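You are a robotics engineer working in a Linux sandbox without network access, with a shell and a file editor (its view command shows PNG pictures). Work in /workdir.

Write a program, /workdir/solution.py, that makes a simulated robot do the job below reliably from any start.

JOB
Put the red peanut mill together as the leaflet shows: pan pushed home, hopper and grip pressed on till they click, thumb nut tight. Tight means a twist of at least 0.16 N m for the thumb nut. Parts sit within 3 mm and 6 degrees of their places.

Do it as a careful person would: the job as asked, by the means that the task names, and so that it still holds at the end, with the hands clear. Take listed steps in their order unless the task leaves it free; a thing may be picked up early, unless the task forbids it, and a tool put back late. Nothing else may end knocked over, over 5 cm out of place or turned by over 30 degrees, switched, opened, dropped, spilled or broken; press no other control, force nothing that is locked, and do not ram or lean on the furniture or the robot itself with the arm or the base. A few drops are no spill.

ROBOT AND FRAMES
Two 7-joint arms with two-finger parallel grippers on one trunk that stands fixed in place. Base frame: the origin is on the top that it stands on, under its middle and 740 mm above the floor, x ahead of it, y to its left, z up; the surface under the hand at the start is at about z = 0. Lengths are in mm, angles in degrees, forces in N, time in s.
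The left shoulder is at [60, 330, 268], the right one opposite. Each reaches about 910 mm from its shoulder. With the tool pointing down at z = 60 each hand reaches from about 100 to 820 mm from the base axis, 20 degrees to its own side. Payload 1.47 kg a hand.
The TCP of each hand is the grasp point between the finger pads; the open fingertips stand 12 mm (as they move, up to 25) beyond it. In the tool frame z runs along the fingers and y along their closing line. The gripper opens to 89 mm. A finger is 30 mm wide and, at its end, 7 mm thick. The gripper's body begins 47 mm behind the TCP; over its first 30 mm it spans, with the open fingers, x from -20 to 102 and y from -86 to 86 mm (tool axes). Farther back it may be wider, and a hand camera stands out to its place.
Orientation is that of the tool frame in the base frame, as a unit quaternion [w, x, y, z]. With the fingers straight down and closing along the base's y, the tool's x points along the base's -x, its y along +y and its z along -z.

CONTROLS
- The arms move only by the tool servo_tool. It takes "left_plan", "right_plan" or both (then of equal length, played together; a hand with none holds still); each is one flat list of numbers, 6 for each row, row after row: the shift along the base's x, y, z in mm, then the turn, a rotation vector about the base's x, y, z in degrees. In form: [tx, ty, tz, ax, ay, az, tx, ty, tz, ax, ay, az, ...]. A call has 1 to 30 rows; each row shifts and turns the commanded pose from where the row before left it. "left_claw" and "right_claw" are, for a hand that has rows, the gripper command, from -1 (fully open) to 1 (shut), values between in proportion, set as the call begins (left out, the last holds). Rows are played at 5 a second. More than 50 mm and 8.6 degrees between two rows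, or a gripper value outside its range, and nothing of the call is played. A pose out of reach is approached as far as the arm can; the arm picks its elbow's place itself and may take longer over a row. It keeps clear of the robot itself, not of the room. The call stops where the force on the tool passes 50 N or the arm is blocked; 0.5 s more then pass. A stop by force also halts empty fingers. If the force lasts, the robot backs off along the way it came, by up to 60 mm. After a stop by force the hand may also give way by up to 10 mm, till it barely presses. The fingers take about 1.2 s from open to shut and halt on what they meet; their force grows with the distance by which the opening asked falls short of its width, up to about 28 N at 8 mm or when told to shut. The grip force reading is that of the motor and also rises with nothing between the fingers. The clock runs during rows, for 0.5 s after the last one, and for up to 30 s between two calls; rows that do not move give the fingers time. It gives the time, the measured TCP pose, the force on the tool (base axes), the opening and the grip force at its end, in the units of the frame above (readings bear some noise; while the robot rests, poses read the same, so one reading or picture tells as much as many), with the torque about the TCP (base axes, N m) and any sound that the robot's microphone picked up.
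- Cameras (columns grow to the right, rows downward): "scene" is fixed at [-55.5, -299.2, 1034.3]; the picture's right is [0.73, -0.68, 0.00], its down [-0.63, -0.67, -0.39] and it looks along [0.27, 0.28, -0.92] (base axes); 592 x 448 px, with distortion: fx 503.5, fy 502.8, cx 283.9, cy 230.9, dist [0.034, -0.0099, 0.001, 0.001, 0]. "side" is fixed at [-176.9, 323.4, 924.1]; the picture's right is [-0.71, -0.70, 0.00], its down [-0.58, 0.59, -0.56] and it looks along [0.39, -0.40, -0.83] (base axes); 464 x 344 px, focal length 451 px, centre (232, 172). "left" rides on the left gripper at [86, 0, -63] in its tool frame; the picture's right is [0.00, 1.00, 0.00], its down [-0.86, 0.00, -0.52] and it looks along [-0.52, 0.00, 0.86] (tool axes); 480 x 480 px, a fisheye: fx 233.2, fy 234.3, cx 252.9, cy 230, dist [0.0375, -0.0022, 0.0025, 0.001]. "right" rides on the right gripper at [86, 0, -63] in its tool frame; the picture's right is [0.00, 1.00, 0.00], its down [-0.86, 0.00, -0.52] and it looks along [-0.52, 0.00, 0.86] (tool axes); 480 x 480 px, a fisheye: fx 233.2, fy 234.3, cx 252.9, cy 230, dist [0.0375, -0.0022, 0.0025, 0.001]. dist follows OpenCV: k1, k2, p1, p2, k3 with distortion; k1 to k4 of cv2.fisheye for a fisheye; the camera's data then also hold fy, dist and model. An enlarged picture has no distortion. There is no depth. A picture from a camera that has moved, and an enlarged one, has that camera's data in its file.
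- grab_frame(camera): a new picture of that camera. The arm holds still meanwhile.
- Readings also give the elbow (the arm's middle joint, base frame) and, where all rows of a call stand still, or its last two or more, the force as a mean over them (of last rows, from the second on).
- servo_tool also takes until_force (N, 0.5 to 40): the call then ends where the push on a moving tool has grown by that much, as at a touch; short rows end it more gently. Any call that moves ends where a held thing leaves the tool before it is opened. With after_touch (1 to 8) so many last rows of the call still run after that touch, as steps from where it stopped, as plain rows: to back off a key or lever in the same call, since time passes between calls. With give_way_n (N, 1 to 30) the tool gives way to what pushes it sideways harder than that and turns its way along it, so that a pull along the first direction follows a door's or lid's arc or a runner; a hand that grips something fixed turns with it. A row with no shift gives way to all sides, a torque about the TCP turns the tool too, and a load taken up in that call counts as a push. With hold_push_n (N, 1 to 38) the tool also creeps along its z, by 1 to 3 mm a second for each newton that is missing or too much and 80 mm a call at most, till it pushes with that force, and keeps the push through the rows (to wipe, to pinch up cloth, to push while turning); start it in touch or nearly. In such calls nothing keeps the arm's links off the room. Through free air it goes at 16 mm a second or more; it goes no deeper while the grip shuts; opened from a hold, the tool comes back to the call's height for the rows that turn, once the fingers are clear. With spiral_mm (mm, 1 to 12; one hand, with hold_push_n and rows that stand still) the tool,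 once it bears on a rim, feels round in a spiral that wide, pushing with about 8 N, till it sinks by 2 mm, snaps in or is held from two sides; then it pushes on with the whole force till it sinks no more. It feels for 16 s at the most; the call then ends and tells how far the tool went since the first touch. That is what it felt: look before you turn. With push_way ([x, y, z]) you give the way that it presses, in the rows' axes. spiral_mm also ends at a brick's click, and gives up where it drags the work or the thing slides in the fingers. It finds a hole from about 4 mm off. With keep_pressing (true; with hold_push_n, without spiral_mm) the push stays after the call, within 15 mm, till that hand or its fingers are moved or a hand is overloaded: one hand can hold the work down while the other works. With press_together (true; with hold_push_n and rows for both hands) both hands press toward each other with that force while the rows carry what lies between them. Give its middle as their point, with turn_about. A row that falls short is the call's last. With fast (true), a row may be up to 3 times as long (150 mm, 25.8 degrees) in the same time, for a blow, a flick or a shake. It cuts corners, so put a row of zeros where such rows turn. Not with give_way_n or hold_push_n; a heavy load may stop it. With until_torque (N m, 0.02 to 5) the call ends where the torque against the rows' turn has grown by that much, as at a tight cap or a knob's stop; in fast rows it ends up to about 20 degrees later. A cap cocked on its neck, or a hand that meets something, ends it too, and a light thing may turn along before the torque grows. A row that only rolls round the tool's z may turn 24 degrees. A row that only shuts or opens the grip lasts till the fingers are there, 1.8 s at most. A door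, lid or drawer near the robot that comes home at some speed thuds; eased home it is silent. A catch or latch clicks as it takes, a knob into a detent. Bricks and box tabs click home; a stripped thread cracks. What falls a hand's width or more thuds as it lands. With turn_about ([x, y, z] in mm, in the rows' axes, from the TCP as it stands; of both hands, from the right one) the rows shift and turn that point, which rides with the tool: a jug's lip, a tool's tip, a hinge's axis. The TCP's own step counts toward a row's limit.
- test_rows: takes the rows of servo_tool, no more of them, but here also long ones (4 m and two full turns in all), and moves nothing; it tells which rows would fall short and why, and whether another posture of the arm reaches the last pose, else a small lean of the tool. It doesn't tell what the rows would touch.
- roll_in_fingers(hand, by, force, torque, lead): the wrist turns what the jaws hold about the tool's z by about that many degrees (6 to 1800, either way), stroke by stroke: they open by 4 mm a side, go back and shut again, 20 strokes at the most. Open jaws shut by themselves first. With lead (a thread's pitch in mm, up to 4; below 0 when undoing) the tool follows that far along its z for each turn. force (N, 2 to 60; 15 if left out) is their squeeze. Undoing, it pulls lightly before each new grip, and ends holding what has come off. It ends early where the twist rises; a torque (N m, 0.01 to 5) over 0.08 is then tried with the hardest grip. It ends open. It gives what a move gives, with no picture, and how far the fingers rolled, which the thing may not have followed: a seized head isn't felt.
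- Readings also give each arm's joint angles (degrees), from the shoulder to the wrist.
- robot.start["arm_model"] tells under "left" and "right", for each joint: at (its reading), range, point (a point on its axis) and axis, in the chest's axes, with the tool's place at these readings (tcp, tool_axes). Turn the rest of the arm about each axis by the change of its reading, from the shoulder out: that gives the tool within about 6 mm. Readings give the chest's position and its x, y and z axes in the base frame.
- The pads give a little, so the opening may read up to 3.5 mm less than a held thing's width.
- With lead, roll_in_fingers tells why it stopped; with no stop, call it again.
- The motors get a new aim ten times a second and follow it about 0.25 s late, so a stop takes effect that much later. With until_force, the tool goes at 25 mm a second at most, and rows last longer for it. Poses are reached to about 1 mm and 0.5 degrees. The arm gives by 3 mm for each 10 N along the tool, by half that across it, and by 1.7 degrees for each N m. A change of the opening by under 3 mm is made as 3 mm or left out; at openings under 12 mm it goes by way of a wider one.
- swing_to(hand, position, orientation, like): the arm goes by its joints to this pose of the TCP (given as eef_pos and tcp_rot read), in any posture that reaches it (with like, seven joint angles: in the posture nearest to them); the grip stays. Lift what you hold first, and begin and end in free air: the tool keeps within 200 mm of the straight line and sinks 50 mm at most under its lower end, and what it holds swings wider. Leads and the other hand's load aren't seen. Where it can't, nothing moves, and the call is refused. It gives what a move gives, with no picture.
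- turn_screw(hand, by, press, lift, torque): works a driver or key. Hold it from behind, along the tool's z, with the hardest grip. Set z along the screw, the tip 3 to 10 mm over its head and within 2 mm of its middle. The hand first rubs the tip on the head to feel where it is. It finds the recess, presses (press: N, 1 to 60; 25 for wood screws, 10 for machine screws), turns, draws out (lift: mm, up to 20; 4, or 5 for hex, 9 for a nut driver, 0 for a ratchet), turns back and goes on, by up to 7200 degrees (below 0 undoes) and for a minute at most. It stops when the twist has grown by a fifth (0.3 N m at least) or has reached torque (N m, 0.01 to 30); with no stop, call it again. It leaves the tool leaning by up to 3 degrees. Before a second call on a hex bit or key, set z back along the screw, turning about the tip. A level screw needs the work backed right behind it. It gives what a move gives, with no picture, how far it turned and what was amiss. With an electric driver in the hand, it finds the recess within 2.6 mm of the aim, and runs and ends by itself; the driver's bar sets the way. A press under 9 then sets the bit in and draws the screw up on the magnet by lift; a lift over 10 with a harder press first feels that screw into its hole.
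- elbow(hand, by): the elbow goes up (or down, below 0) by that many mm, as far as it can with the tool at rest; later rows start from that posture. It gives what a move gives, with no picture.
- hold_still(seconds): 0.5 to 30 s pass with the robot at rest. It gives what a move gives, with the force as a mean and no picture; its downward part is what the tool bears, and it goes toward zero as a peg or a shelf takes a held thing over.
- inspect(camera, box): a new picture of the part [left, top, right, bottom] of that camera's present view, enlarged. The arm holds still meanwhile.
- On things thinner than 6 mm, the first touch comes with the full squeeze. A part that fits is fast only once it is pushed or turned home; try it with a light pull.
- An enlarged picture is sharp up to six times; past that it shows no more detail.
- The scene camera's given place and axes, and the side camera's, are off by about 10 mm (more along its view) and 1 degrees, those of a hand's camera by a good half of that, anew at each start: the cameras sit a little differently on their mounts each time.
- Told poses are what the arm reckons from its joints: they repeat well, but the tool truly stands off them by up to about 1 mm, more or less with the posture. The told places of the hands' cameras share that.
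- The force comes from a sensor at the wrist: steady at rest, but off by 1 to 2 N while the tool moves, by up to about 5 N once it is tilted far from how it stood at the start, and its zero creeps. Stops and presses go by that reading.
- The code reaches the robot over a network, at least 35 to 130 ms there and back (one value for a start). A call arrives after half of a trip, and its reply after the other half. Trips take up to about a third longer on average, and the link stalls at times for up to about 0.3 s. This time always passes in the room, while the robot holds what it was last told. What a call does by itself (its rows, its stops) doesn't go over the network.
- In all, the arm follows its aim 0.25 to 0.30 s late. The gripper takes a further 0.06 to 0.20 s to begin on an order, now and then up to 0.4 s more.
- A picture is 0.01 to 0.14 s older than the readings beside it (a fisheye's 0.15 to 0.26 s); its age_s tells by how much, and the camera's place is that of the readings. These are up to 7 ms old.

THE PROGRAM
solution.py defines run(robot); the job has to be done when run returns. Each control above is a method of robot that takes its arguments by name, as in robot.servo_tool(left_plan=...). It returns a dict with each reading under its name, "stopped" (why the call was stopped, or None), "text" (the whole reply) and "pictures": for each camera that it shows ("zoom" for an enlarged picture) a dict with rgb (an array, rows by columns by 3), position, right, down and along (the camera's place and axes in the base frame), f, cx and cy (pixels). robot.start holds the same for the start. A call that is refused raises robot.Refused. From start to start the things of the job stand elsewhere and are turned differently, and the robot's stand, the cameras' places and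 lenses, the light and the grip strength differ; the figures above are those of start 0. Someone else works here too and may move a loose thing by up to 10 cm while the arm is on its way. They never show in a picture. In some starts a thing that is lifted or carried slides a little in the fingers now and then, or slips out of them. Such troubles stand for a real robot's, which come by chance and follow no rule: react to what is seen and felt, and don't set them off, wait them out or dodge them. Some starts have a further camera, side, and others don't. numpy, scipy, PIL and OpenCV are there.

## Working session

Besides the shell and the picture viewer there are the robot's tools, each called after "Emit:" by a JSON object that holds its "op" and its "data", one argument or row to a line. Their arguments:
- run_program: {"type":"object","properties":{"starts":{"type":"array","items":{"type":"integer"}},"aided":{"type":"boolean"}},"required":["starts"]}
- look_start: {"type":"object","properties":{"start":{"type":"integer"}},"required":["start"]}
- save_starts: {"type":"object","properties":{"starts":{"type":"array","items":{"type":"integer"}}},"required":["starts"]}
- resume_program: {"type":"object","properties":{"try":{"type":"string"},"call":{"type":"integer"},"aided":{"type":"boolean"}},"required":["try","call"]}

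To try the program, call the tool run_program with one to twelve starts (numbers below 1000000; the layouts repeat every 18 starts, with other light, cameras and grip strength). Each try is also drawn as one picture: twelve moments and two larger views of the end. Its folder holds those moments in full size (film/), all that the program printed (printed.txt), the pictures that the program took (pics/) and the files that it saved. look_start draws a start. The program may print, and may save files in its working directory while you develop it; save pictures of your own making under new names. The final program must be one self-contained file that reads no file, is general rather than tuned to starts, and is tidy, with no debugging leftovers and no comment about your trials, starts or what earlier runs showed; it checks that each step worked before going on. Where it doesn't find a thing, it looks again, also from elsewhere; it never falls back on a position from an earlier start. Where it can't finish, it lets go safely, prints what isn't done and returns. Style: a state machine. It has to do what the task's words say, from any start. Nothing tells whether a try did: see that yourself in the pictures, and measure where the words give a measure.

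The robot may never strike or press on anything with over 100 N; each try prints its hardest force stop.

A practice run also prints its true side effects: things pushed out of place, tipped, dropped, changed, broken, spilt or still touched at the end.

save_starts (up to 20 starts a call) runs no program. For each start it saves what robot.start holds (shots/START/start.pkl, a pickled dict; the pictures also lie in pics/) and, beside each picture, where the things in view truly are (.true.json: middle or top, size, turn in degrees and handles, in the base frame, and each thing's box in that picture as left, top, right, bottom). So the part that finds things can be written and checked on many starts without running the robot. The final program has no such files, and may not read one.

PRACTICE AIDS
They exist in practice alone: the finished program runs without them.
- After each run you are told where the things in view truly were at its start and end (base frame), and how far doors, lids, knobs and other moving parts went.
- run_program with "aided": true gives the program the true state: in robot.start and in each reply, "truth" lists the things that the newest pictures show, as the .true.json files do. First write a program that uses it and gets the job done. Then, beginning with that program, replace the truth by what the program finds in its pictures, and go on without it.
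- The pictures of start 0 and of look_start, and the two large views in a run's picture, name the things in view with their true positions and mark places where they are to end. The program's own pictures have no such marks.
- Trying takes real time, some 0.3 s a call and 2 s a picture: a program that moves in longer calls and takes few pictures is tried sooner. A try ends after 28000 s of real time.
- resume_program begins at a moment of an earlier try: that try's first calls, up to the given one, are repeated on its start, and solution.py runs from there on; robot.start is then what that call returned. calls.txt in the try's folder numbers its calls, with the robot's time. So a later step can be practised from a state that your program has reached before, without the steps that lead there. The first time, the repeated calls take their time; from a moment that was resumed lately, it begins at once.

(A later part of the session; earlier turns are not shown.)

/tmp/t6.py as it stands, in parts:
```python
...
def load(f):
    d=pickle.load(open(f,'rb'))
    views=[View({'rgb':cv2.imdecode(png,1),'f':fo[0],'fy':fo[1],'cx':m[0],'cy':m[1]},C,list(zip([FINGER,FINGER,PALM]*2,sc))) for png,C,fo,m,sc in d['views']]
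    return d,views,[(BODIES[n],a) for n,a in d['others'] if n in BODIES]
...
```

```bash
cd /workdir && cut -c1-200 runs/030_start13/log.txt | grep -v "^   > .*p \[" | head -330
```

```text
0 None survey (sim 0, real 0)
   mount 4 [0.64, 0.62, 0.56, 0.54] miss 0.43
   mount 4 [0.64, 0.61, 0.58, 0.58] miss 0.37
   examine 69 pan [0.58, 0.57] n1011 [263.4 157.7  25.5] tilt 1 yaw 117 
      -> True truth ([264.0, 158.0, 26.0], 'tilt', 0, 'yaw', 117.0, 'at', 69)
   examine 75 hopper [0.65, 0.7] n594 [362.1 327.8  36.7] tilt 0 yaw 0 
      -> True truth ([362.0, 328.0, 36.0], 'tilt', 0, 'yaw', -70.0, 'at', 75)
   examine 81 cover [0.73, 0.7] n674 [423.3 171.8  18.2] tilt 0 yaw -0 
      -> True truth ([424.0, 173.0, 17.0], 'tilt', 0, 'yaw', 172.0, 'at', 81)
   examine 87 crank [0.66, 0.65] n709 [ 267.4 -247.4   21.7] tilt 0 yaw -25 
      -> True truth ([268.0, -248.0, 21.0], 'tilt', 0, 'yaw', -25.0, 'at', 87)
   examine 94 burr [0.66, 0.71] n939 [ 447.5 -112.1   21.3] tilt 0 yaw -2 
      -> True truth ([448.0, -114.0, 20.0], 'tilt', 0, 'yaw', 178.0, 'at', 94)
   examine 100 auger [0.57, 0.56] n204 [ 376.3 -128.6   53.5] tilt 0 yaw -0 
      -> True truth ([377.0, -130.0, 54.0], 'tilt', 0, 'yaw', -97.0, 'at', 100)
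   examine 106 nut [0.68, 0.7] n342 [261.7 337.7  17.6] tilt 0 yaw 0 
      -> True truth ([262.0, 338.0, 16.0], 'tilt', 0, 'yaw', -4.0, 'at', 106)
   examine 112 grip [0.72, 0.67] n437 [ 441.4 -246.9   22.1] tilt 82 yaw 167 
      -> True truth ([441.0, -248.0, 22.0], 'tilt', 82, 'yaw', 25.0, 'at', 112)
112 pan pick (sim 173, real 184)
   begin right cost 2.7 w14 yaw 90 lean -15 at [ -0.  -24.   42.2] q [79, 13, -13, 113, -9, 42, 46]
   confirm 117 pan [0.67] n498 [-0.5 -0.2  0.6] [ 0.5 -0.2  0.6] 
   confirm 120 pan [0.58] n339 [ 0.5 -0.3  0.3] [-0.1 -0.2  0. ] 
  ## DROP lift pan [262.8 158.3 155. ] tilt 0
  PRINT pan, pick: the pan isn't in the right hand
!! TROUBLE
127 pan recover (sim 203, real 210)
128 pan seek (sim 205, real 211)
   examine 142 pan [0.6, 0.61] n1037 [285.2 171.7  25.7] tilt 0 yaw 119 
      -> True truth ([286.0, 172.0, 26.0], 'tilt', 0, 'yaw', 119.0, 'at', 142)
142 pan pick (sim 229, real 237)
   begin right cost 2.7 w14 yaw 90 lean -15 at [ -0.  -24.   42.2] q [77, 17, -12, 108, -7, 43, 41]
   confirm 149 pan [0.67] n506 [-0.7 -1.2  0.7] [ 0.2 -0.   0.7] 
   confirm 152 pan [0.58] n347 [0.2 0.3 0.1] [-0.1 -0.2  0.2] 
  ## DROP tumble pan [278.7 170.4 185.6] tilt 33
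  PRINT pan, pick: the pan isn't in the right hand
!! TROUBLE
160 pan recover (sim 267, real 269)
161 pan seek (sim 268, real 270)
   examine 179 pan [0.57, 0.57] n1015 [268.8 163.7  25.6] tilt 1 yaw 120 
      -> True truth ([270.0, 164.0, 26.0], 'tilt', 0, 'yaw', 120.0, 'at', 179)
179 pan pick (sim 298, real 303)
   begin right cost 2.7 w14 yaw 90 lean -15 at [ -0.  -24.   42.2] q [74, 14, -8, 112, -10, 42, 43]
   confirm 184 pan [0.68] n508 [-0.  -0.4  0.6] [ 0.5 -0.3  0.6] 
   confirm 187 pan [0.57] n348 [-0.  -0.3  0.2] [-0.2 -0.2 -0. ] 
191 pan carry (sim 328, real 331)
   begin right cost 1.3 to [  0.  -79.   11.5] tilt 0 q [74, -14, -6, 131, 14, 69, -114]
  ## DROP entry pan [200.2  36.  209.8] tilt 0
  PRINT pan, carry: the pan isn't in the right hand
!! TROUBLE
197 pan recover (sim 340, real 346)
198 pan verify (sim 342, real 346)
   verify 206 pan [0.25, 0.25] n341 [-1.2  3.8 -1.3] [ 2.  -0.  -0.1] [0.50/522 [-0.4 -0.6  0.5]] [0.56/545 [ 0.6 -0.4  0.2]]
  PRINT The pan doesn't sit in its place.
206 pan seek (sim 354, real 359)
   examine 218 pan [0.65, 0.6] n1012 [109.8  45.   17.9] tilt 0 yaw -98 
      -> True truth ([111.0, 45.0, 18.0], 'tilt', 0, 'yaw', -97.0, 'at', 218)
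218 pan pick (sim 379, real 388)
   begin right cost 5.1 w52 yaw 90 lean 0 at [ 0.  45.  26.1] q [81, -12, -2, 142, -1, 49, -93]
   confirm 224 pan [0.66] n442 [-0.4 -0.5  0.5] [-0.2  0.   0.8] 
   confirm 227 pan [0.57] n466 [ 0.2 -0.   0.4] [ 0.1  0.1 -0.1] 
231 pan carry (sim 408, real 417)
231 pan set_down (sim 408, real 417)
   begin right cost 3.3 to [-203.7  -26.4   -0. ] tilt 0 q [72, 21, -5, 100, 2, 58, -9]
   measure 236 pan [0.59, 0.37] n769 [ 0.9  0.1 -6.5] [-0.6 -4.6  0.1] 
   ease 241 -11.8:1.0 -7.9:0.8 -5.2:0.5 -5.0:0.3
   examine 253 pan [0.62, 0.55] n1025 [282.5 210.6  25.7] tilt 0 yaw 164 
      -> True truth ([283.0, 211.0, 26.0], 'tilt', 0, 'yaw', 165.0, 'at', 253)
253 pan pick (sim 445, real 458)
   begin right cost 2.7 w14 yaw 90 lean -15 at [ -0.  -24.   42.2] q [71, 23, -4, 99, 5, 43, -10]
   confirm 260 pan [0.68] n483 [-0.3 -0.9  0.5] [0.2 0.2 0.7] 
   confirm 263 pan [0.59] n344 [0.3 0.2 0.2] [ 0.1 -0.1 -0. ] 
  PRINT pan, pick: the pan isn't in the right hand
!! TROUBLE
268 pan recover (sim 477, real 484)
269 pan seek (sim 478, real 485)
   examine 284 pan [0.57, 0.63] n1034 [288.2 230.6  25.7] tilt 0 yaw 164 
      -> True truth ([289.0, 231.0, 26.0], 'tilt', 0, 'yaw', 164.0, 'at', 284)
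284 pan pick (sim 505, real 518)
   begin right cost 2.8 w14 yaw 90 lean -15 at [ -0.  -24.   42.2] q [71, 27, -4, 94, 5, 44, -10]
   confirm 290 pan [0.68] n485 [-0.5 -0.6  0.6] [0.3 0.  0.6] 
   confirm 293 pan [0.6] n353 [0.4 0.2 0.3] [ 0.1 -0.1  0.1] 
297 pan carry (sim 534, real 546)
   > 298 swing_to ['stopped (right hand): the held thing left the tool; the commanded pose is now the measured one']
   POSTURE OFF 298 [  74.  -14.   -6.  131.   14.   68. -113.] [69.3, 9.3, -3.0, 111.5, 14.9, 49.2, -55.0]
  PRINT pan, carry: the right arm's swing was cut short: stopped (right hand): the held thing left the tool; the commanded pose is now the measured one
!! TROUBLE
298 pan recover (sim 536, real 548)
299 pan seek (sim 538, real 548)
   examine 314 pan [0.62, 0.55] n1018 [274.3 166.8  26. ] tilt 0 yaw -167 
      -> True truth ([275.0, 167.0, 26.0], 'tilt', 0, 'yaw', -167.0, 'at', 314)
314 pan pick (sim 564, real 577)
   begin right cost 2.7 w14 yaw 90 lean -15 at [ -0.  -24.   42.2] q [69, 16, -3, 109, 14, 44, -45]
   confirm 321 pan [0.64] n504 [-0.4 -0.2  0.4] [0.1 0.2 0.5] 
   confirm 324 pan [0.61] n348 [ 0.1 -0.2  0.3] [0.  0.  0.1] 
328 pan carry (sim 594, real 602)
   begin right cost 1.3 to [  0.  -79.   11.5] tilt 0 q [74, -14, -6, 131, 14, 68, -113]
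   measure 333 pan [0.4, 0.56] n527 [ 0.1 -0.6 -0.2] [-0.2  0.4  0.5] [0.68/83 [-0.   0.7  0.1]] [0.56/446 [ 0.2  0.2 -0.1]]
333 pan insert (sim 600, real 611)
   measure 338 pan [0.32, 0.62] n536 [ 0.3 -0.2 -0.6] [ 0.5 -0.8 -0.4] [0.00/0 [ 0. -0.  0.]] [0.67/304 [0.3 0.2 0.1]]
   measure 342 pan [0.35, 0.61] n536 [-0.1  0.2 -0.3] [ 0.  -0.1 -0. ] [0.00/0 [ 0. -0.  0.]] [0.68/303 [0.3 0.3 0.1]]
   ease 356 -42.4:0.2 -39.9:0.5 -38.0:0.9 -35.8:0.6 -33.9:0.3 -32.3:0.3 -30.3:0.4 -28.3:0.9 -15.7:0.3 -5.9:0.4/F0,2 -3.6:0.7 -2.9:0.4 0.2:0.6
358 pan verify (sim 634, real 649)
   verify 361 pan [0.72, 0.59] n587 [ 0.1  1.2 -0. ] [ 0.2 -0.2 -0.2] [0.54/362 [0.1 1.  1.2]] [0.64/350 [ 0.1 -0.1 -0.4]]
361 pan press (sim 635, real 651)
   begin right cost 0.7 (0, 0) q [78, -13, -5, 138, -1, 55, -12]
   ease 371 -2.1:0.7 -0.2:0.6/F2,0 -0.1:0.7/F4,2
373 pan verify (sim 662, real 674)
   verify 375 pan [0.49] n228 [ 0.2 -0.2 -0.7] [ 0.6 -0.2 -0.4] [0.51/531 [0.4 0.9 1. ]]
375 burr pick (sim 663, real 675)
   begin right cost 3.7 w51 yaw -105 lean 45 at [ 1.3  5.  40.1] q [52, 31, -13, 89, -17, 100, -31]
   confirm 380 burr [0.66] n468 [-0.9  0.1 -0.5] [0.2 0.2 0.1] 
   confirm 383 burr [0.64] n434 [ 0.2 -0.  -0.2] [-0.1 -0.2 -0.2] 
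  ## DROP lift burr [ 447.6 -110.6  148.8] tilt 0
  PRINT burr, pick: the burr isn't in the right hand
!! TROUBLE
390 burr recover (sim 692, real 700)
391 burr seek (sim 694, real 701)
   examine 403 burr [0.68, 0.72] n937 [ 448.3 -112.7   20.9] tilt 0 yaw 174 
      -> True truth ([449.0, -114.0, 20.0], 'tilt', 0, 'yaw', 174.0, 'at', 403)
403 burr pick (sim 710, real 718)
   begin right cost 3.7 w51 yaw 75 lean 45 at [-1.3 -5.  40.1] q [50, 32, -12, 87, -15, 102, -29]
   confirm 406 burr [0.66] n469 [-1.1  0.4 -0.3] [0.2 0.1 0.1] 
   confirm 409 burr [0.64] n433 [ 0.2 -0.3  0.1] [-0.2 -0.  -0.2] 
  ## DROP tumble burr [454.2 -97.9 149.2] tilt 31
  PRINT burr, pick: the burr isn't in the right hand
!! TROUBLE
417 burr recover (sim 742, real 746)
418 burr seek (sim 743, real 747)
   examine 430 burr [0.69, 0.7] n932 [455.3 -96.6  21.3] tilt 0 yaw -12 
      -> True truth ([456.0, -98.0, 20.0], 'tilt', 0, 'yaw', 168.0, 'at', 430)
430 burr pick (sim 759, real 764)
   begin right cost 3.8 w51 yaw -90 lean 45 at [ 0.   5.1 40.1] q [54, 32, -13, 87, -19, 99, -34]
   confirm 433 burr [0.69] n474 [-1.2 -0.4 -0.5] [0.  0.2 0.1] 
   confirm 436 burr [0.65] n443 [ 0.5  0.3 -0. ] [-0.1 -0.3 -0.3] 
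440 burr carry (sim 786, real 789)
   begin right cost 0.9 to [ 0.  0. 62.] tilt 0 q [42, 18, -3, 99, 30, 99, 38]
  ## DROP entry burr [299.1  29.5 204.6] tilt 0
  PRINT burr, carry: the burr isn't in the right hand
!! TROUBLE
447 burr recover (sim 800, real 800)
448 burr verify (sim 802, real 801)
   verify 457 burr [0.57, 0.64] n805 [ 0.   0.  -8.7] [0.  0.2 0.5] [0.50/612 [-0.5 -0.6  0.6]] [0.55/462 [ 0.1 -1.   0. ]]
457 auger pick (sim 814, real 813)
   begin right cost 0.8 w19 yaw -150 lean 0 at [ 0.   0.  82.7] q [42, -18, -9, 136, -3, 61, 5]
   confirm 462 auger [0.55] n108 [0.5 0.1 0.1] [-0.1 -0.2  0. ] 
   confirm 465 auger [0.62] n106 [-0.2  0.   0.2] [ 0.1  0.2 -0. ] 
  ## DROP lift auger [ 376.6 -129.1  181. ] tilt 0
  PRINT auger, pick: the auger isn't in the right hand
!! TROUBLE
472 auger recover (sim 851, real 850)
473 auger seek (sim 852, real 851)
   examine 485 auger [0.55, 0.51] n203 [ 377.8 -128.6   53. ] tilt 0 yaw -0 
      -> True truth ([378.0, -129.0, 54.0], 'tilt', 0, 'yaw', -87.0, 'at', 485)
485 auger pick (sim 868, real 866)
   begin right cost 0.8 w19 yaw -150 lean 0 at [ 0.   0.  82.7] q [42, -18, -9, 136, -3, 61, 5]
   confirm 488 auger [0.6] n108 [ 0.6 -0.1  0. ] [ 0.  -0.3  0. ] 
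   confirm 491 auger [0.61] n106 [-0.  -0.2  0.2] [0.1 0.1 0. ] 
  ## DROP tumble auger [ 402.6 -114.   194.1] tilt 52
  PRINT auger, pick: the auger isn't in the right hand
!! TROUBLE
499 auger recover (sim 909, real 913)
500 auger seek (sim 910, real 914)
   examine 512 auger [0.55, 0.56] n405 [367.5 -69.4  23.9] tilt 90 yaw 30 
      -> True truth ([368.0, -70.0, 23.0], 'tilt', 90, 'yaw', 97.0, 'at', 512)
512 auger pick (sim 926, real 929)
   begin left cost 3.4 w19 yaw -15 lean 60 at [-19.4   5.2  80.6] q [81, 14, -12, 113, -34, 64, 90]
   confirm 517 auger [0.5] n151 [ 3.  -1.4  0.1] [-0.  -0.  -0.8] 
   confirm 520 auger [0.47] n172 [-0.1 -0.   0. ] [-0.1 -0.   0.1] 
524 auger carry (sim 957, real 958)
   begin left cost 1.3 to [ 0.  0. 62.] tilt 0 q [88, 12, -9, 107, -39, 106, -41]
  ## DROP entry auger [298.4  28.8 237.4] tilt 0
  PRINT auger, carry: the auger isn't in the left hand
!! TROUBLE
533 auger recover (sim 972, real 976)
534 auger verify (sim 974, real 977)
   verify 544 auger [0.27, 0.3] n145 [  6.6   4.1 -17.2] [-1.5 -0.5  0. ] [0.55/737 [ 0.3 -0.3  0.6]] [0.59/686 [0.4 0.1 0. ]]
  PRINT The auger doesn't sit in its place.
   examine 550 auger [0.38, 0.28] n165 [304.1  21.4 125.2] tilt 1 yaw -94 
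      -> False truth ([306.0, 142.0, 23.0], 'tilt', 92, 'yaw', 54.0, 'at', 550)
550 auger seek (sim 993, real 996)
   examine 563 auger [0.12, 0.22] n144 [569.2 232.2  53.9] tilt 11 yaw -0 
      -> False truth ([306.0, 142.0, 23.0], 'tilt', 92, 'yaw', 54.0, 'at', 563)
   examine 569 auger [0.49, 0.45] n417 [305.1 141.7  23.6] tilt 92 yaw -12 
      -> True truth ([306.0, 142.0, 23.0], 'tilt', 92, 'yaw', 54.0, 'at', 569)
569 auger pick (sim 1017, real 1021)
   begin right cost 3.5 w19 yaw 180 lean -75 at [-17.7   0.   81. ] q [80, 20, -9, 101, -14, 65, -65]
   confirm 576 auger [0.46] n146 [-1.8 -0.7  0.1] [ 0.  -0.   0.6] 
   confirm 579 auger [0.64] n106 [-0.1 -0.1  0.4] [-0.   0.   0.1] 
583 auger carry (sim 1050, real 1054)
   begin right cost 2.3 to [ 0.  0. 62.] tilt 0 q [26, 15, -3, 112, 58, 105, -136]
   measure 589 auger [0.41, 0.51] n229 [-0.9 -2.5 -1.7] [-1.3  0.3 -0. ] [0.49/478 [0.2 0.6 0.2]] [0.51/1107 [-0.8  0.   0.4]]
589 auger insert (sim 1060, real 1070)
   measure 593 auger [0.53, 0.57] n211 [ 0.   0.3 -0.5] [-0.1  0.  -0. ] [0.50/441 [0.8 0.6 0.7]] [0.56/767 [-0.4 -0.3  0.6]]
   ease 610 -105.8:0.5 -103.7:0.7 -102.0:0.1 -100.5:0.6 -98.0:0.5 -96.1:0.3 -94.3:0.5 -80.2:0.1 -64.1:0.2 -47.8:0.1 -32.1:0.2 -15.9:0.3 -6.0:0.2 -3.8:0.2 -2.4:0.2 -1.1:0.2/F4,0
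612 auger verify (sim 1087, real 1111)
   verify 615 auger [0.39, 0.41] n194 [ 0.1 -0.3 -0.1] [-0.1 -0.1 -0. ] [0.54/773 [0.1 0.3 1.2]] [0.51/864 [-0.7 -0.4  0.3]]
615 hopper pick (sim 1088, real 1114)
   begin left cost 1.1 w59 yaw 180 lean 15 at [ 3.6 -0.  55.4] q [14, -18, -13, 139, -3, 74, 4]
   confirm 620 hopper [0.68] n303 [0.5 0.3 0.2] [-0.1 -0.  -0. ] 
   confirm 623 hopper [0.66] n286 [-0.1  0.2 -0. ] [ 0.1  0.1 -0. ] 
  ## DROP lift hopper [361.6 327.9 164.6] tilt 0
  PRINT hopper, pick: the hopper isn't in the left hand
!! TROUBLE
630 hopper recover (sim 1120, real 1149)
631 hopper seek (sim 1122, real 1150)
   examine 644 hopper [0.67, 0.54] n538 [358.7 276.2  37.9] tilt 90 yaw 77 
      -> True truth ([359.0, 277.0, 38.0], 'tilt', 90, 'yaw', -3.0, 'at', 644)
644 hopper pick (sim 1141, real 1170)
   begin left cost 2.6 w59 yaw -165 lean -45 at [-9.5 -2.5 51.8] q [-3, -5, -17, 137, 35, 81, 58]
   confirm 647 hopper [0.55] n280 [-1.3  0.1 -0.4] [-0.  0.  0.] 
   confirm 650 hopper [0.68] n307 [ 0.4 -0.1  0.4] [-0.   0.  -0.1] 
  ## DROP tumble hopper [369.1 295.1 151.5] tilt 38
  PRINT hopper, pick: the hopper isn't in the left hand
!! TROUBLE
658 hopper recover (sim 1173, real 1206)
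659 hopper seek (sim 1175, real 1207)
   examine 671 hopper [0.74, 0.55] n434 [383.8 242.6  38.3] tilt 90 yaw 80 
      -> True truth ([384.0, 243.0, 38.0], 'tilt', 90, 'yaw', 13.0, 'at', 671)
671 hopper pick (sim 1189, real 1223)
   begin left cost 2.4 w59 yaw -15 lean 45 at [-6.7  1.8 49. ] q [45, 15, -14, 113, -20, 94, 133]
   confirm 675 hopper [0.75] n149 [1.1 0.5 0.2] [ 0.  -0.1  0.1] 
   confirm 678 hopper [0.75] n140 [-0.   0.3 -0.5] [ 0.1 -0.3 -0.2] 
682 hopper carry (sim 1218, real 1253)
   begin left cost 0.8 to [ 0.  0. 74.] tilt 0 q [74, 16, -10, 99, -19, 105, -28]
  ## DROP entry hopper [299.5  29.6 219.9] tilt 0
  PRINT hopper, carry: the hopper isn't in the left hand
!! TROUBLE
692 hopper recover (sim 1238, real 1283)
693 hopper verify (sim 1240, real 1285)
   POSTURE OFF 695 [  2.  -2. -48. 115.   8. 116.   8.] [-14.0, -2.0, -32.0, 115.0, 8.1, 115.5, 7.7]
   verify 703 hopper [0.64, 0.59] n525 [ 0.3  0.2 -9.5] [-0.2  0.3 -0. ] [0.50/493 [-0.3 -1.5  0.6]] [0.55/459 [-0.6 -0.8 -0.1]]
703 hopper press (sim 1255, real 1298)
   begin left cost 0.1 (46, 0) q [59, -18, -7, 129, -2, 68, 4]
   ease 719 -1.9:0.7 0.4:0.3 1.3:0.2 1.5:0.3/F2,1 1.7:0.3/F6,2 1.8:0.6/F11,4 2.4:1.1/F16,5 2.2:1.3/F21,6 2.4:1.4/F26,6 3.1:1.8/F31,4
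722 hopper verify (sim 1283, real 1339)
   verify 724 hopper [0.74] n269 [-0.6  0.1 -0.1] [-0.2  0.2 -0. ] [0.50/591 [-0.   0.1  0.5]]
724 hopper press (sim 1284, real 1341)
   begin left cost 0.1 (46, 0) q [59, -18, -7, 129, -2, 68, 4]
   ease 739 -1.3:0.4 -0.0:0.6 1.4:0.2 1.4:0.1/F2,0 1.6:0.6/F6,1 1.8:0.5/F12,4 2.9:2.0/F15,3 2.6:1.7/F18,3 3.0:2.1/F26,6 3.8:2.2/F29,5
742 hopper tug (sim 1311, real 1385)
   begin left cost 0.8 w59 yaw -135 lean 0 at [ 0.   0.  58.4] q [59, -18, -7, 129, -2, 68, 4]
   confirm 746 hopper [0.74] n269 [-0.1 -0.8  0.2] [-0.2  0.3 -0. ] 
   confirm 749 hopper [0.68] n262 [0.1 0.  0.4] [ 0.1  0.  -0. ] 
   ease 755 -0.8:0.4/F1,2 -0.4:0.3/F1,1 1.7:0.1 2.4:0.2
757 hopper carry (sim 1340, real 1422)
   begin left cost 0.1 to [ 0.  0. 74.] tilt 0 q [59, -17, -7, 131, -2, 66, 4]
   measure 765 hopper [0.46, 0.79] n508 [-0.   1.  -0.3] [ 0.1 -0.1  0. ] [0.53/777 [-0.5 -0.7  0.4]] [0.52/682 [0.4 0.1 0.6]]
765 hopper insert (sim 1348, real 1435)
   measure 769 hopper [0.52, 0.59] n517 [-0.2 -0.5 -1.3] [ 0.7 -0.4  0. ] [0.54/479 [-0.8 -0.3  0.7]] [0.48/507 [-0.2  0.8  0.3]]
   measure 773 hopper [0.52, 0.6] n517 [-0.  -0.1  0.1] [-0.1 -0.  -0. ] [0.53/479 [-0.4 -0.5  0.5]] [0.49/505 [-0.   0.6  0.2]]
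   ease 783 -16.1:0.4 -13.8:0.5 -12.3:0.6 -10.1:0.2 -8.0:0.4 -6.5:0.2 -4.1:0.4 -1.5:0.0 -0.3:0.3
785 hopper verify (sim 1372, real 1467)
   verify 788 hopper [0.73, 0.63] n526 [0.2 0.2 0.2] [-0.3  0.2  0. ] [0.48/585 [-0.2 -0.6  0.8]] [0.50/364 [0.2 0.3 0.1]]
788 hopper press (sim 1374, real 1470)
   POSTURE OFF 791 [  2.  -2. -48. 115.   8. 116.   8.] [-12.6, -1.9, -33.5, 115.0, 8.1, 115.6, 7.7]
   begin left cost 0.1 (46, 0) q [59, -18, -7, 129, -2, 68, 4]
   ease 809 -1.1:0.6 -0.1:0.4 1.5:0.6 1.7:0.4/F2,1 1.9:0.3/F6,2 1.8:0.6/F8,4 2.7:1.4/F14,3 1.9:1.2/F21,5 2.1:1.3/F25,5 6.0:1.4/F26,4 3.4:1.7/F37,8
812 hopper verify (sim 1408, real 1515)
   verify 814 hopper [0.73] n269 [ 0.  -0.6 -0.1] [-0.2  0.2  0. ] [0.51/593 [-0.5 -0.9  0.7]]
814 hopper press (sim 1410, real 1517)
   begin left cost 0.1 (46, 0) q [59, -18, -7, 129, -2, 68, 4]
   ease 829 -1.2:0.6 -0.1:0.6 0.8:0.4 1.8:0.3/F3,1 1.5:1.1/F6,1 2.4:1.7/F8,2 1.5:1.6/F15,4 1.7:1.5/F20,5 2.0:1.5/F27,7 3.9:1.5/F32,7
832 hopper tug (sim 1434, real 1552)
   begin left cost 0.8 w59 yaw -135 lean 0 at [ 0.   0.  58.4] q [59, -18, -7, 129, -2, 68, 4]
   confirm 836 hopper [0.74] n273 [ 0.9 -1.   0.2] [-0.1  0.2 -0. ] 
   confirm 839 hopper [0.68] n261 [ 0.  -0.3  0.4] [-0.1  0.1  0. ] 
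   ease 845 -2.6:0.2 -0.5:0.1 1.7:0.1 2.4:0.1
847 hopper carry (sim 1463, real 1589)
   begin left cost 0.1 to [ 0.  0. 74.] tilt 0 q [59, -17, -7, 131, -2, 66, 4]
   measure 855 hopper [0.48, 0.74] n510 [ 0.   0.8 -1.7] [ 0.1 -0.4  0. ] [0.54/778 [-0.6 -0.8  0.4]] [0.54/682 [ 0.4 -0.6  0.5]]
855 hopper insert (sim 1472, real 1603)
   measure 859 hopper [0.53, 0.59] n513 [-0.4 -0.4 -1.3] [ 0.5 -0.3  0. ] [0.55/489 [-1.1 -0.7  0.7]] [0.53/487 [-0.3  0.5  0.1]]
   measure 863 hopper [0.52, 0.55] n515 [0.1 0.  0.8] [-0.3  0.3  0. ] [0.54/483 [-0.4 -0.5  0.8]] [0.50/486 [0.2 0.4 0.3]]
   ease 873 -16.0:0.5 -13.5:0.7 -12.4:0.4 -10.1:0.4 -7.7:0.5 -5.5:0.3 -4.2:0.6 -2.1:0.5 -1.0:0.8/F2,1
875 hopper verify (sim 1497, real 1635)
   verify 878 hopper [0.72, 0.62] n526 [ 0.6 -0.1  0.2] [-0.3  0.2  0. ] [0.47/585 [-0.4 -0.4  0.5]] [0.50/359 [0.1 0.4 0. ]]
878 hopper press (sim 1498, real 1637)
   POSTURE OFF 881 [  2.  -2. -48. 115.   8. 116.   8.] [-12.0, -1.8, -34.0, 114.9, 8.2, 115.8, 7.7]
   begin left cost 0.1 (46, 0) q [59, -18, -7, 129, -2, 68, 4]
   ease 898 -1.1:0.3 -0.1:0.0 1.9:0.4/F2,0 1.9:0.4/F3,1 2.0:0.8/F6,1 1.7:0.8/F10,3 3.2:1.3/F11,1 1.8:1.4/F22,7 2.0:1.4/F26,6 3.3:1.5/F31,7
901 hopper verify (sim 1534, real 1692)
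   verify 903 hopper [0.74] n270 [-0.  -0.2 -0. ] [-0.2  0.2 -0. ] [0.50/586 [-0.3 -0.9  0.5]]
903 hopper press (sim 1535, real 1694)
   begin left cost 0.1 (46, 0) q [59, -18, -7, 129, -2, 68, 4]
   ease 918 -1.3:0.6 -0.1:0.6 1.5:0.4 1.6:0.3/F2,1 1.7:0.3/F6,1 1.8:0.5/F10,3 1.4:1.8/F15,4 3.9:1.9/F19,5 2.1:2.0/F25,6 5.6:2.3/F29,7
921 hopper tug (sim 1560, real 1734)
   begin left cost 0.8 w59 yaw -135 lean 0 at [ 0.   0.  58.4] q [59, -18, -7, 129, -2, 68, 4]
   confirm 925 hopper [0.73] n274 [ 1.1 -1.1  0.3] [-0.2  0.3  0. ] 
   confirm 928 hopper [0.68] n261 [0.3 0.3 0.2] [ 0.1  0.  -0. ] 
   ease 934 -1.0:0.3 0.0:0.1 2.1:0.3 2.7:0.1
936 hopper carry (sim 1589, real 1772)
   begin left cost 0.1 to [ 0.  0. 74.] tilt 0 q [59, -17, -7, 131, -2, 66, 4]
   measure 944 hopper [0.47, 0.76] n508 [ 0.5  1.2 -0.4] [-0.1 -0.5  0. ] [0.52/788 [-0.8 -1.2  0.3]] [0.54/677 [ 0.4 -0.9  0.4]]
944 hopper insert (sim 1599, real 1785)
   measure 948 hopper [0.55, 0.56] n513 [-0.1 -0.1 -0.4] [0.1 0.  0. ] [0.55/500 [-0.8 -0.4  0.6]] [0.50/518 [0.2 0.2 0.4]]
   ease 958 -16.2:0.2 -14.2:0.2 -11.9:0.1 -9.7:0.4 -8.8:0.3 -5.8:0.4 -3.5:0.3 -2.5:0.3 -1.2:0.6/F2,0
960 hopper verify (sim 1621, real 1816)
   verify 963 hopper [0.73, 0.62] n526 [ 0.3 -0.   0.2] [-0.3  0.2  0. ] [0.49/585 [-0.3 -0.4  0.6]] [0.49/358 [0.2 0.3 0. ]]
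963 hopper press (sim 1622, real 1820)
   POSTURE OFF 966 [  2.  -2. -48. 115.   8. 116.   8.] [-12.4, -1.8, -33.6, 114.8, 8.1, 115.7, 7.8]
   begin left cost 0.1 (46, 0) q [59, -17, -7, 129, -2, 68, 4]
   ease 984 -1.0:0.2 0.3:0.2 1.3:0.2 1.6:0.6/F4,1 1.7:0.4/F6,1 1.8:0.4/F9,2 2.4:1.2/F12,3 2.2:1.3/F17,2 4.2:1.8/F23,6 4.0:2.2/F28,6 4.4:2.0/F35,7
987 hopper verify (sim 1658, real 1874)
   verify 989 hopper [0.73] n269 [-0.4 -0.7 -0.2] [-0.2  0.1  0. ] [0.52/584 [-0.6 -1.   0.6]]
989 hopper press (sim 1660, real 1876)
   begin left cost 0.1 (46, 0) q [59, -17, -7, 129, -2, 68, 4]
   ease 1004 -2.0:0.4 0.2:0.8 1.3:0.1 1.6:0.7/F3,0 1.7:1.0/F4,1 1.9:1.1/F9,2 2.0:1.1/F14,3 3.4:2.0/F18,5 2.2:1.9/F25,5 2.7:2.0/F31,6
1007 hopper tug (sim 1685, real 1916)
   begin left cost 0.8 w59 yaw -135 lean 0 at [ 0.   0.  58.4] q [59, -17, -7, 129, -2, 68, 4]
   confirm 1011 hopper [0.73] n272 [ 0.5 -1.   0.3] [-0.2  0.3 -0. ] 
   confirm 1014 hopper [0.68] n261 [0.2 0.2 0.3] [ 0.1  0.1 -0. ] 
   ease 1020 -2.3:0.3 -0.4:0.3 1.2:0.4/F1,1 3.0:0.5
1022 hopper carry (sim 1713, real 1954)
   begin left cost 0.1 to [ 0.  0. 74.] tilt 0 q [59, -17, -7, 131, -2, 66, 4]
   measure 1030 hopper [0.48, 0.78] n506 [-0.5  0.2  0. ] [ 0.2 -0.6 -0. ] [0.53/790 [-0.8 -1.1  0.2]] [0.53/677 [ 0.  -0.6  0.6]]
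1030 hopper insert (sim 1722, real 1970)
   measure 1034 hopper [0.52, 0.6] n516 [-0.2 -0.4 -1. ] [ 0.5 -0.1  0. ] [0.52/506 [-0.4 -0.6  0.8]] [0.50/520 [-0.1  0.3  0.4]]
   measure 1038 hopper [0.52, 0.58] n515 [-0.1 -0.  -0. ] [-0.1  0.1 -0. ] [0.52/490 [-0.2 -0.6  0.9]] [0.50/514 [-0.1  0.5  0.3]]
   ease 1048 -16.4:0.7 -14.2:0.5 -11.6:0.5 -10.5:0.5 -8.0:0.3 -5.6:0.2 -4.5:0.3 -2.1:0.2 -0.4:0.1
1050 hopper verify (sim 1747, real 1998)
   verify 1053 hopper [0.73, 0.62] n526 [0.4 0.6 0.2] [-0.3  0.2  0. ] [0.49/581 [-0.3 -0.5  0.4]] [0.49/369 [0.2 0.2 0.5]]
1053 hopper press (sim 1748, real 2000)
   POSTURE OFF 1056 [  2.  -2. -48. 115.   8. 116.   8.] [-11.9, -2.0, -34.4, 114.9, 7.8, 115.8, 7.6]
   begin left cost 0.1 (46, 0) q [59, -17, -7, 129, -2, 68, 4]
   ease 1074 -1.3:0.2 -0.1:0.3 1.7:0.2 1.8:0.3/F2,1 1.8:0.6/F6,3 2.0:0.7/F10,3 4.7:1.4/F10,1 2.0:1.3/F19,5 2.3:1.2/F26,7 4.3:1.4/F26,3 4.5:1.6/F34,6
1077 hopper verify (sim 1784, real 2053)
   verify 1079 hopper [0.74] n269 [-0.6 -0.4 -0.2] [-0.2  0.2 -0. ] [0.52/585 [-0.6 -0.6  0.6]]
1079 hopper press (sim 1785, real 2055)
   begin left cost 0.1 (46, 0) q [59, -17, -7, 129, -2, 68, 4]
```

```bash
cd /workdir && ls runs/030_start13 | grep -v "\.pkl\|\.jpg" ; ls runs/030_start13/pics | tail -5; tail -5 runs/030_start13/log.txt | cut -c1-200; ls runs/030_start13 | grep hopper | grep jpg | head -20; cat tools/show.py
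```

```text
calls.txt
film
film.png
log.txt
pics
printed.txt
solution.py
969_zoom.png
988_zoom.json
988_zoom.png
991_zoom.json
991_zoom.png
1594 hopper verify (sim 2520, real 3165)
   verify 1596 hopper [0.73] n270 [ 0.7  0.  -0.1] [-0.1  0.2 -0. ] [0.50/585 [-0.7 -1.1  0.7]]
1596 hopper give_up (sim 2522, real 3167)
  PRINT Not done: hopper, cover, crank, nut, grip
end 1598 sim 2525.8 real 3171 {'pan': 5, 'burr': 3, 'auger': 3, 'hopper': 3} mill [300.8  24.7   8. ] -94.5
0075_hopper_examine.jpg
0620_hopper_confirm.jpg
0623_hopper_confirm.jpg
0644_hopper_examine.jpg
0647_hopper_confirm.jpg
0650_hopper_confirm.jpg
0671_hopper_examine.jpg
0675_hopper_confirm.jpg
0678_hopper_confirm.jpg
0703_hopper_verify.jpg
0724_hopper_verify.jpg
0746_hopper_confirm.jpg
0749_hopper_confirm.jpg
0765_hopper_measure.jpg
0769_hopper_measure.jpg
0773_hopper_measure.jpg
0788_hopper_verify.jpg
0814_hopper_verify.jpg
0836_hopper_confirm.jpg
0839_hopper_confirm.jpg
import cv2,numpy as np,sys,glob
ims=[]
for a in sys.argv[2:]:
    for f in sorted(glob.glob(f'/workdir/runs/{sys.argv[1]}*/{a}*.jpg')):
        im=cv2.imread(f); im=np.pad(im,((0,0),(0,840-im.shape[1]),(0,0))); t=f.split('/')[-2][4:]+' '+f.split('/')[-1][:-4]
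        cv2.putText(im,t,(3,16),0,0.55,(0,0,0),3);cv2.putText(im,t,(3,16),0,0.55,(0,255,255),1); ims.append(im)
cols=1 if len(ims)<3 else 2
while len(ims)%cols: ims.append(ims[0]*0)
out=np.vstack([np.hstack(ims[i:i+cols]) for i in range(0,len(ims),cols)])
if cols==2: out=cv2.resize(out,None,fx=.8,fy=.8,interpolation=cv2.INTER_AREA)
cv2.imwrite('/workdir/view/a.png',out)
```

View /workdir/runs/030_start13/film.png

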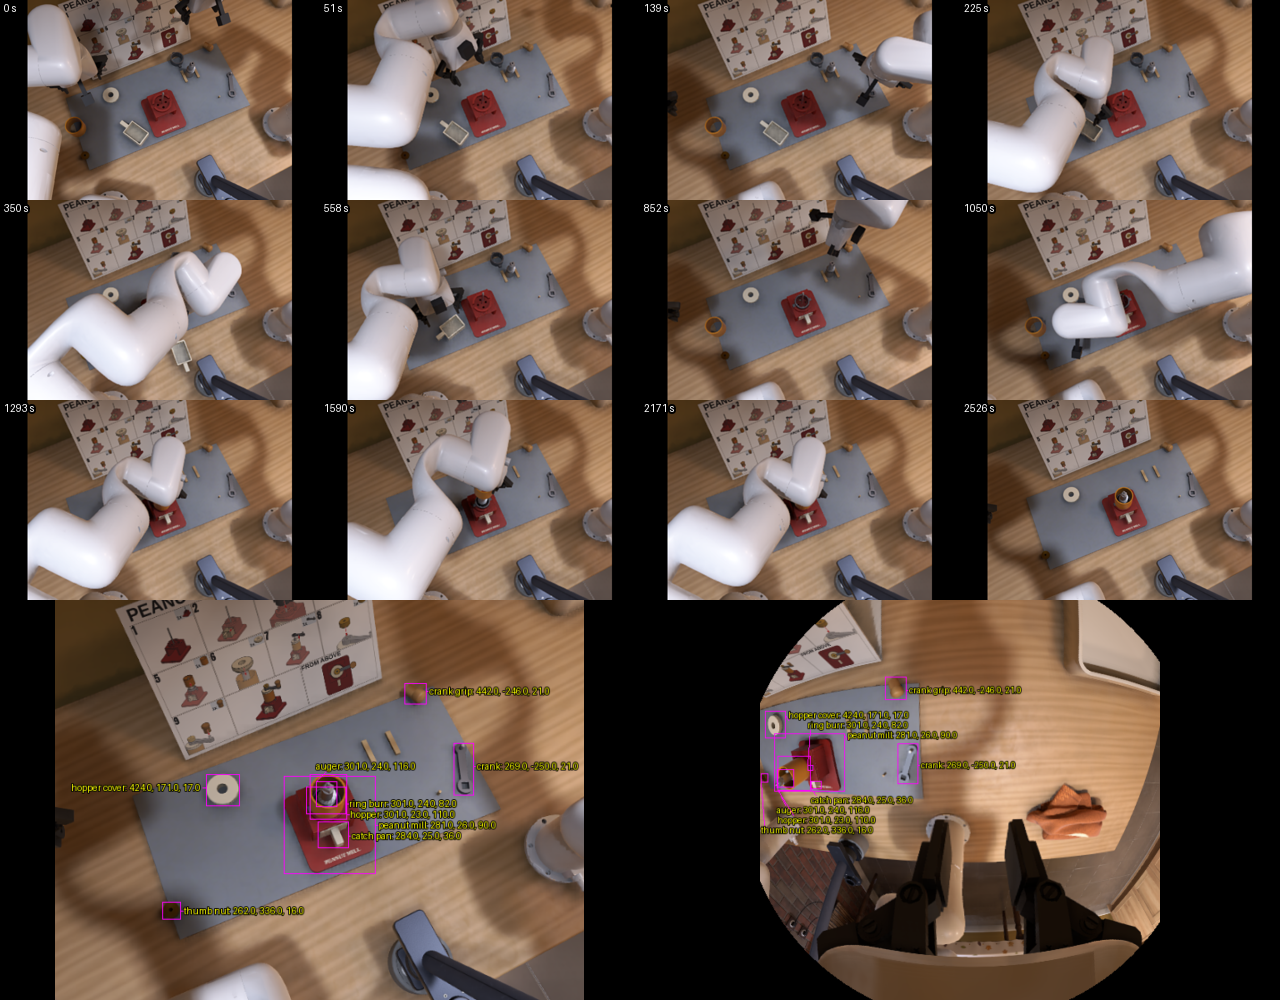

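```bash
cd /workdir && python3 - <<'E'
import pickle,cv2,numpy as np
ims=[]
for n in ['0075_hopper_examine','0623_hopper_confirm','0644_hopper_examine','0671_hopper_examine','0678_hopper_confirm','0749_hopper_confirm']:
    d=pickle.load(open(f'runs/030_start13/{n}.pkl','rb'))
    for v in d['views']:
        im=cv2.imdecode(v[0],1)[:,:,::-1]; im=cv2.resize((255*(im/255.)**0.7).astype(np.uint8),(420,420),interpolation=cv2.INTER_CUBIC).copy()
        cv2.putText(im,n[:4],(3,16),0,0.55,(0,255,255),1); ims.append(im)
cv2.imwrite('view/a.png',np.vstack([np.hstack(ims[i:i+3]) for i in range(0,9,3)]))
E
```

```text
(no output)
```

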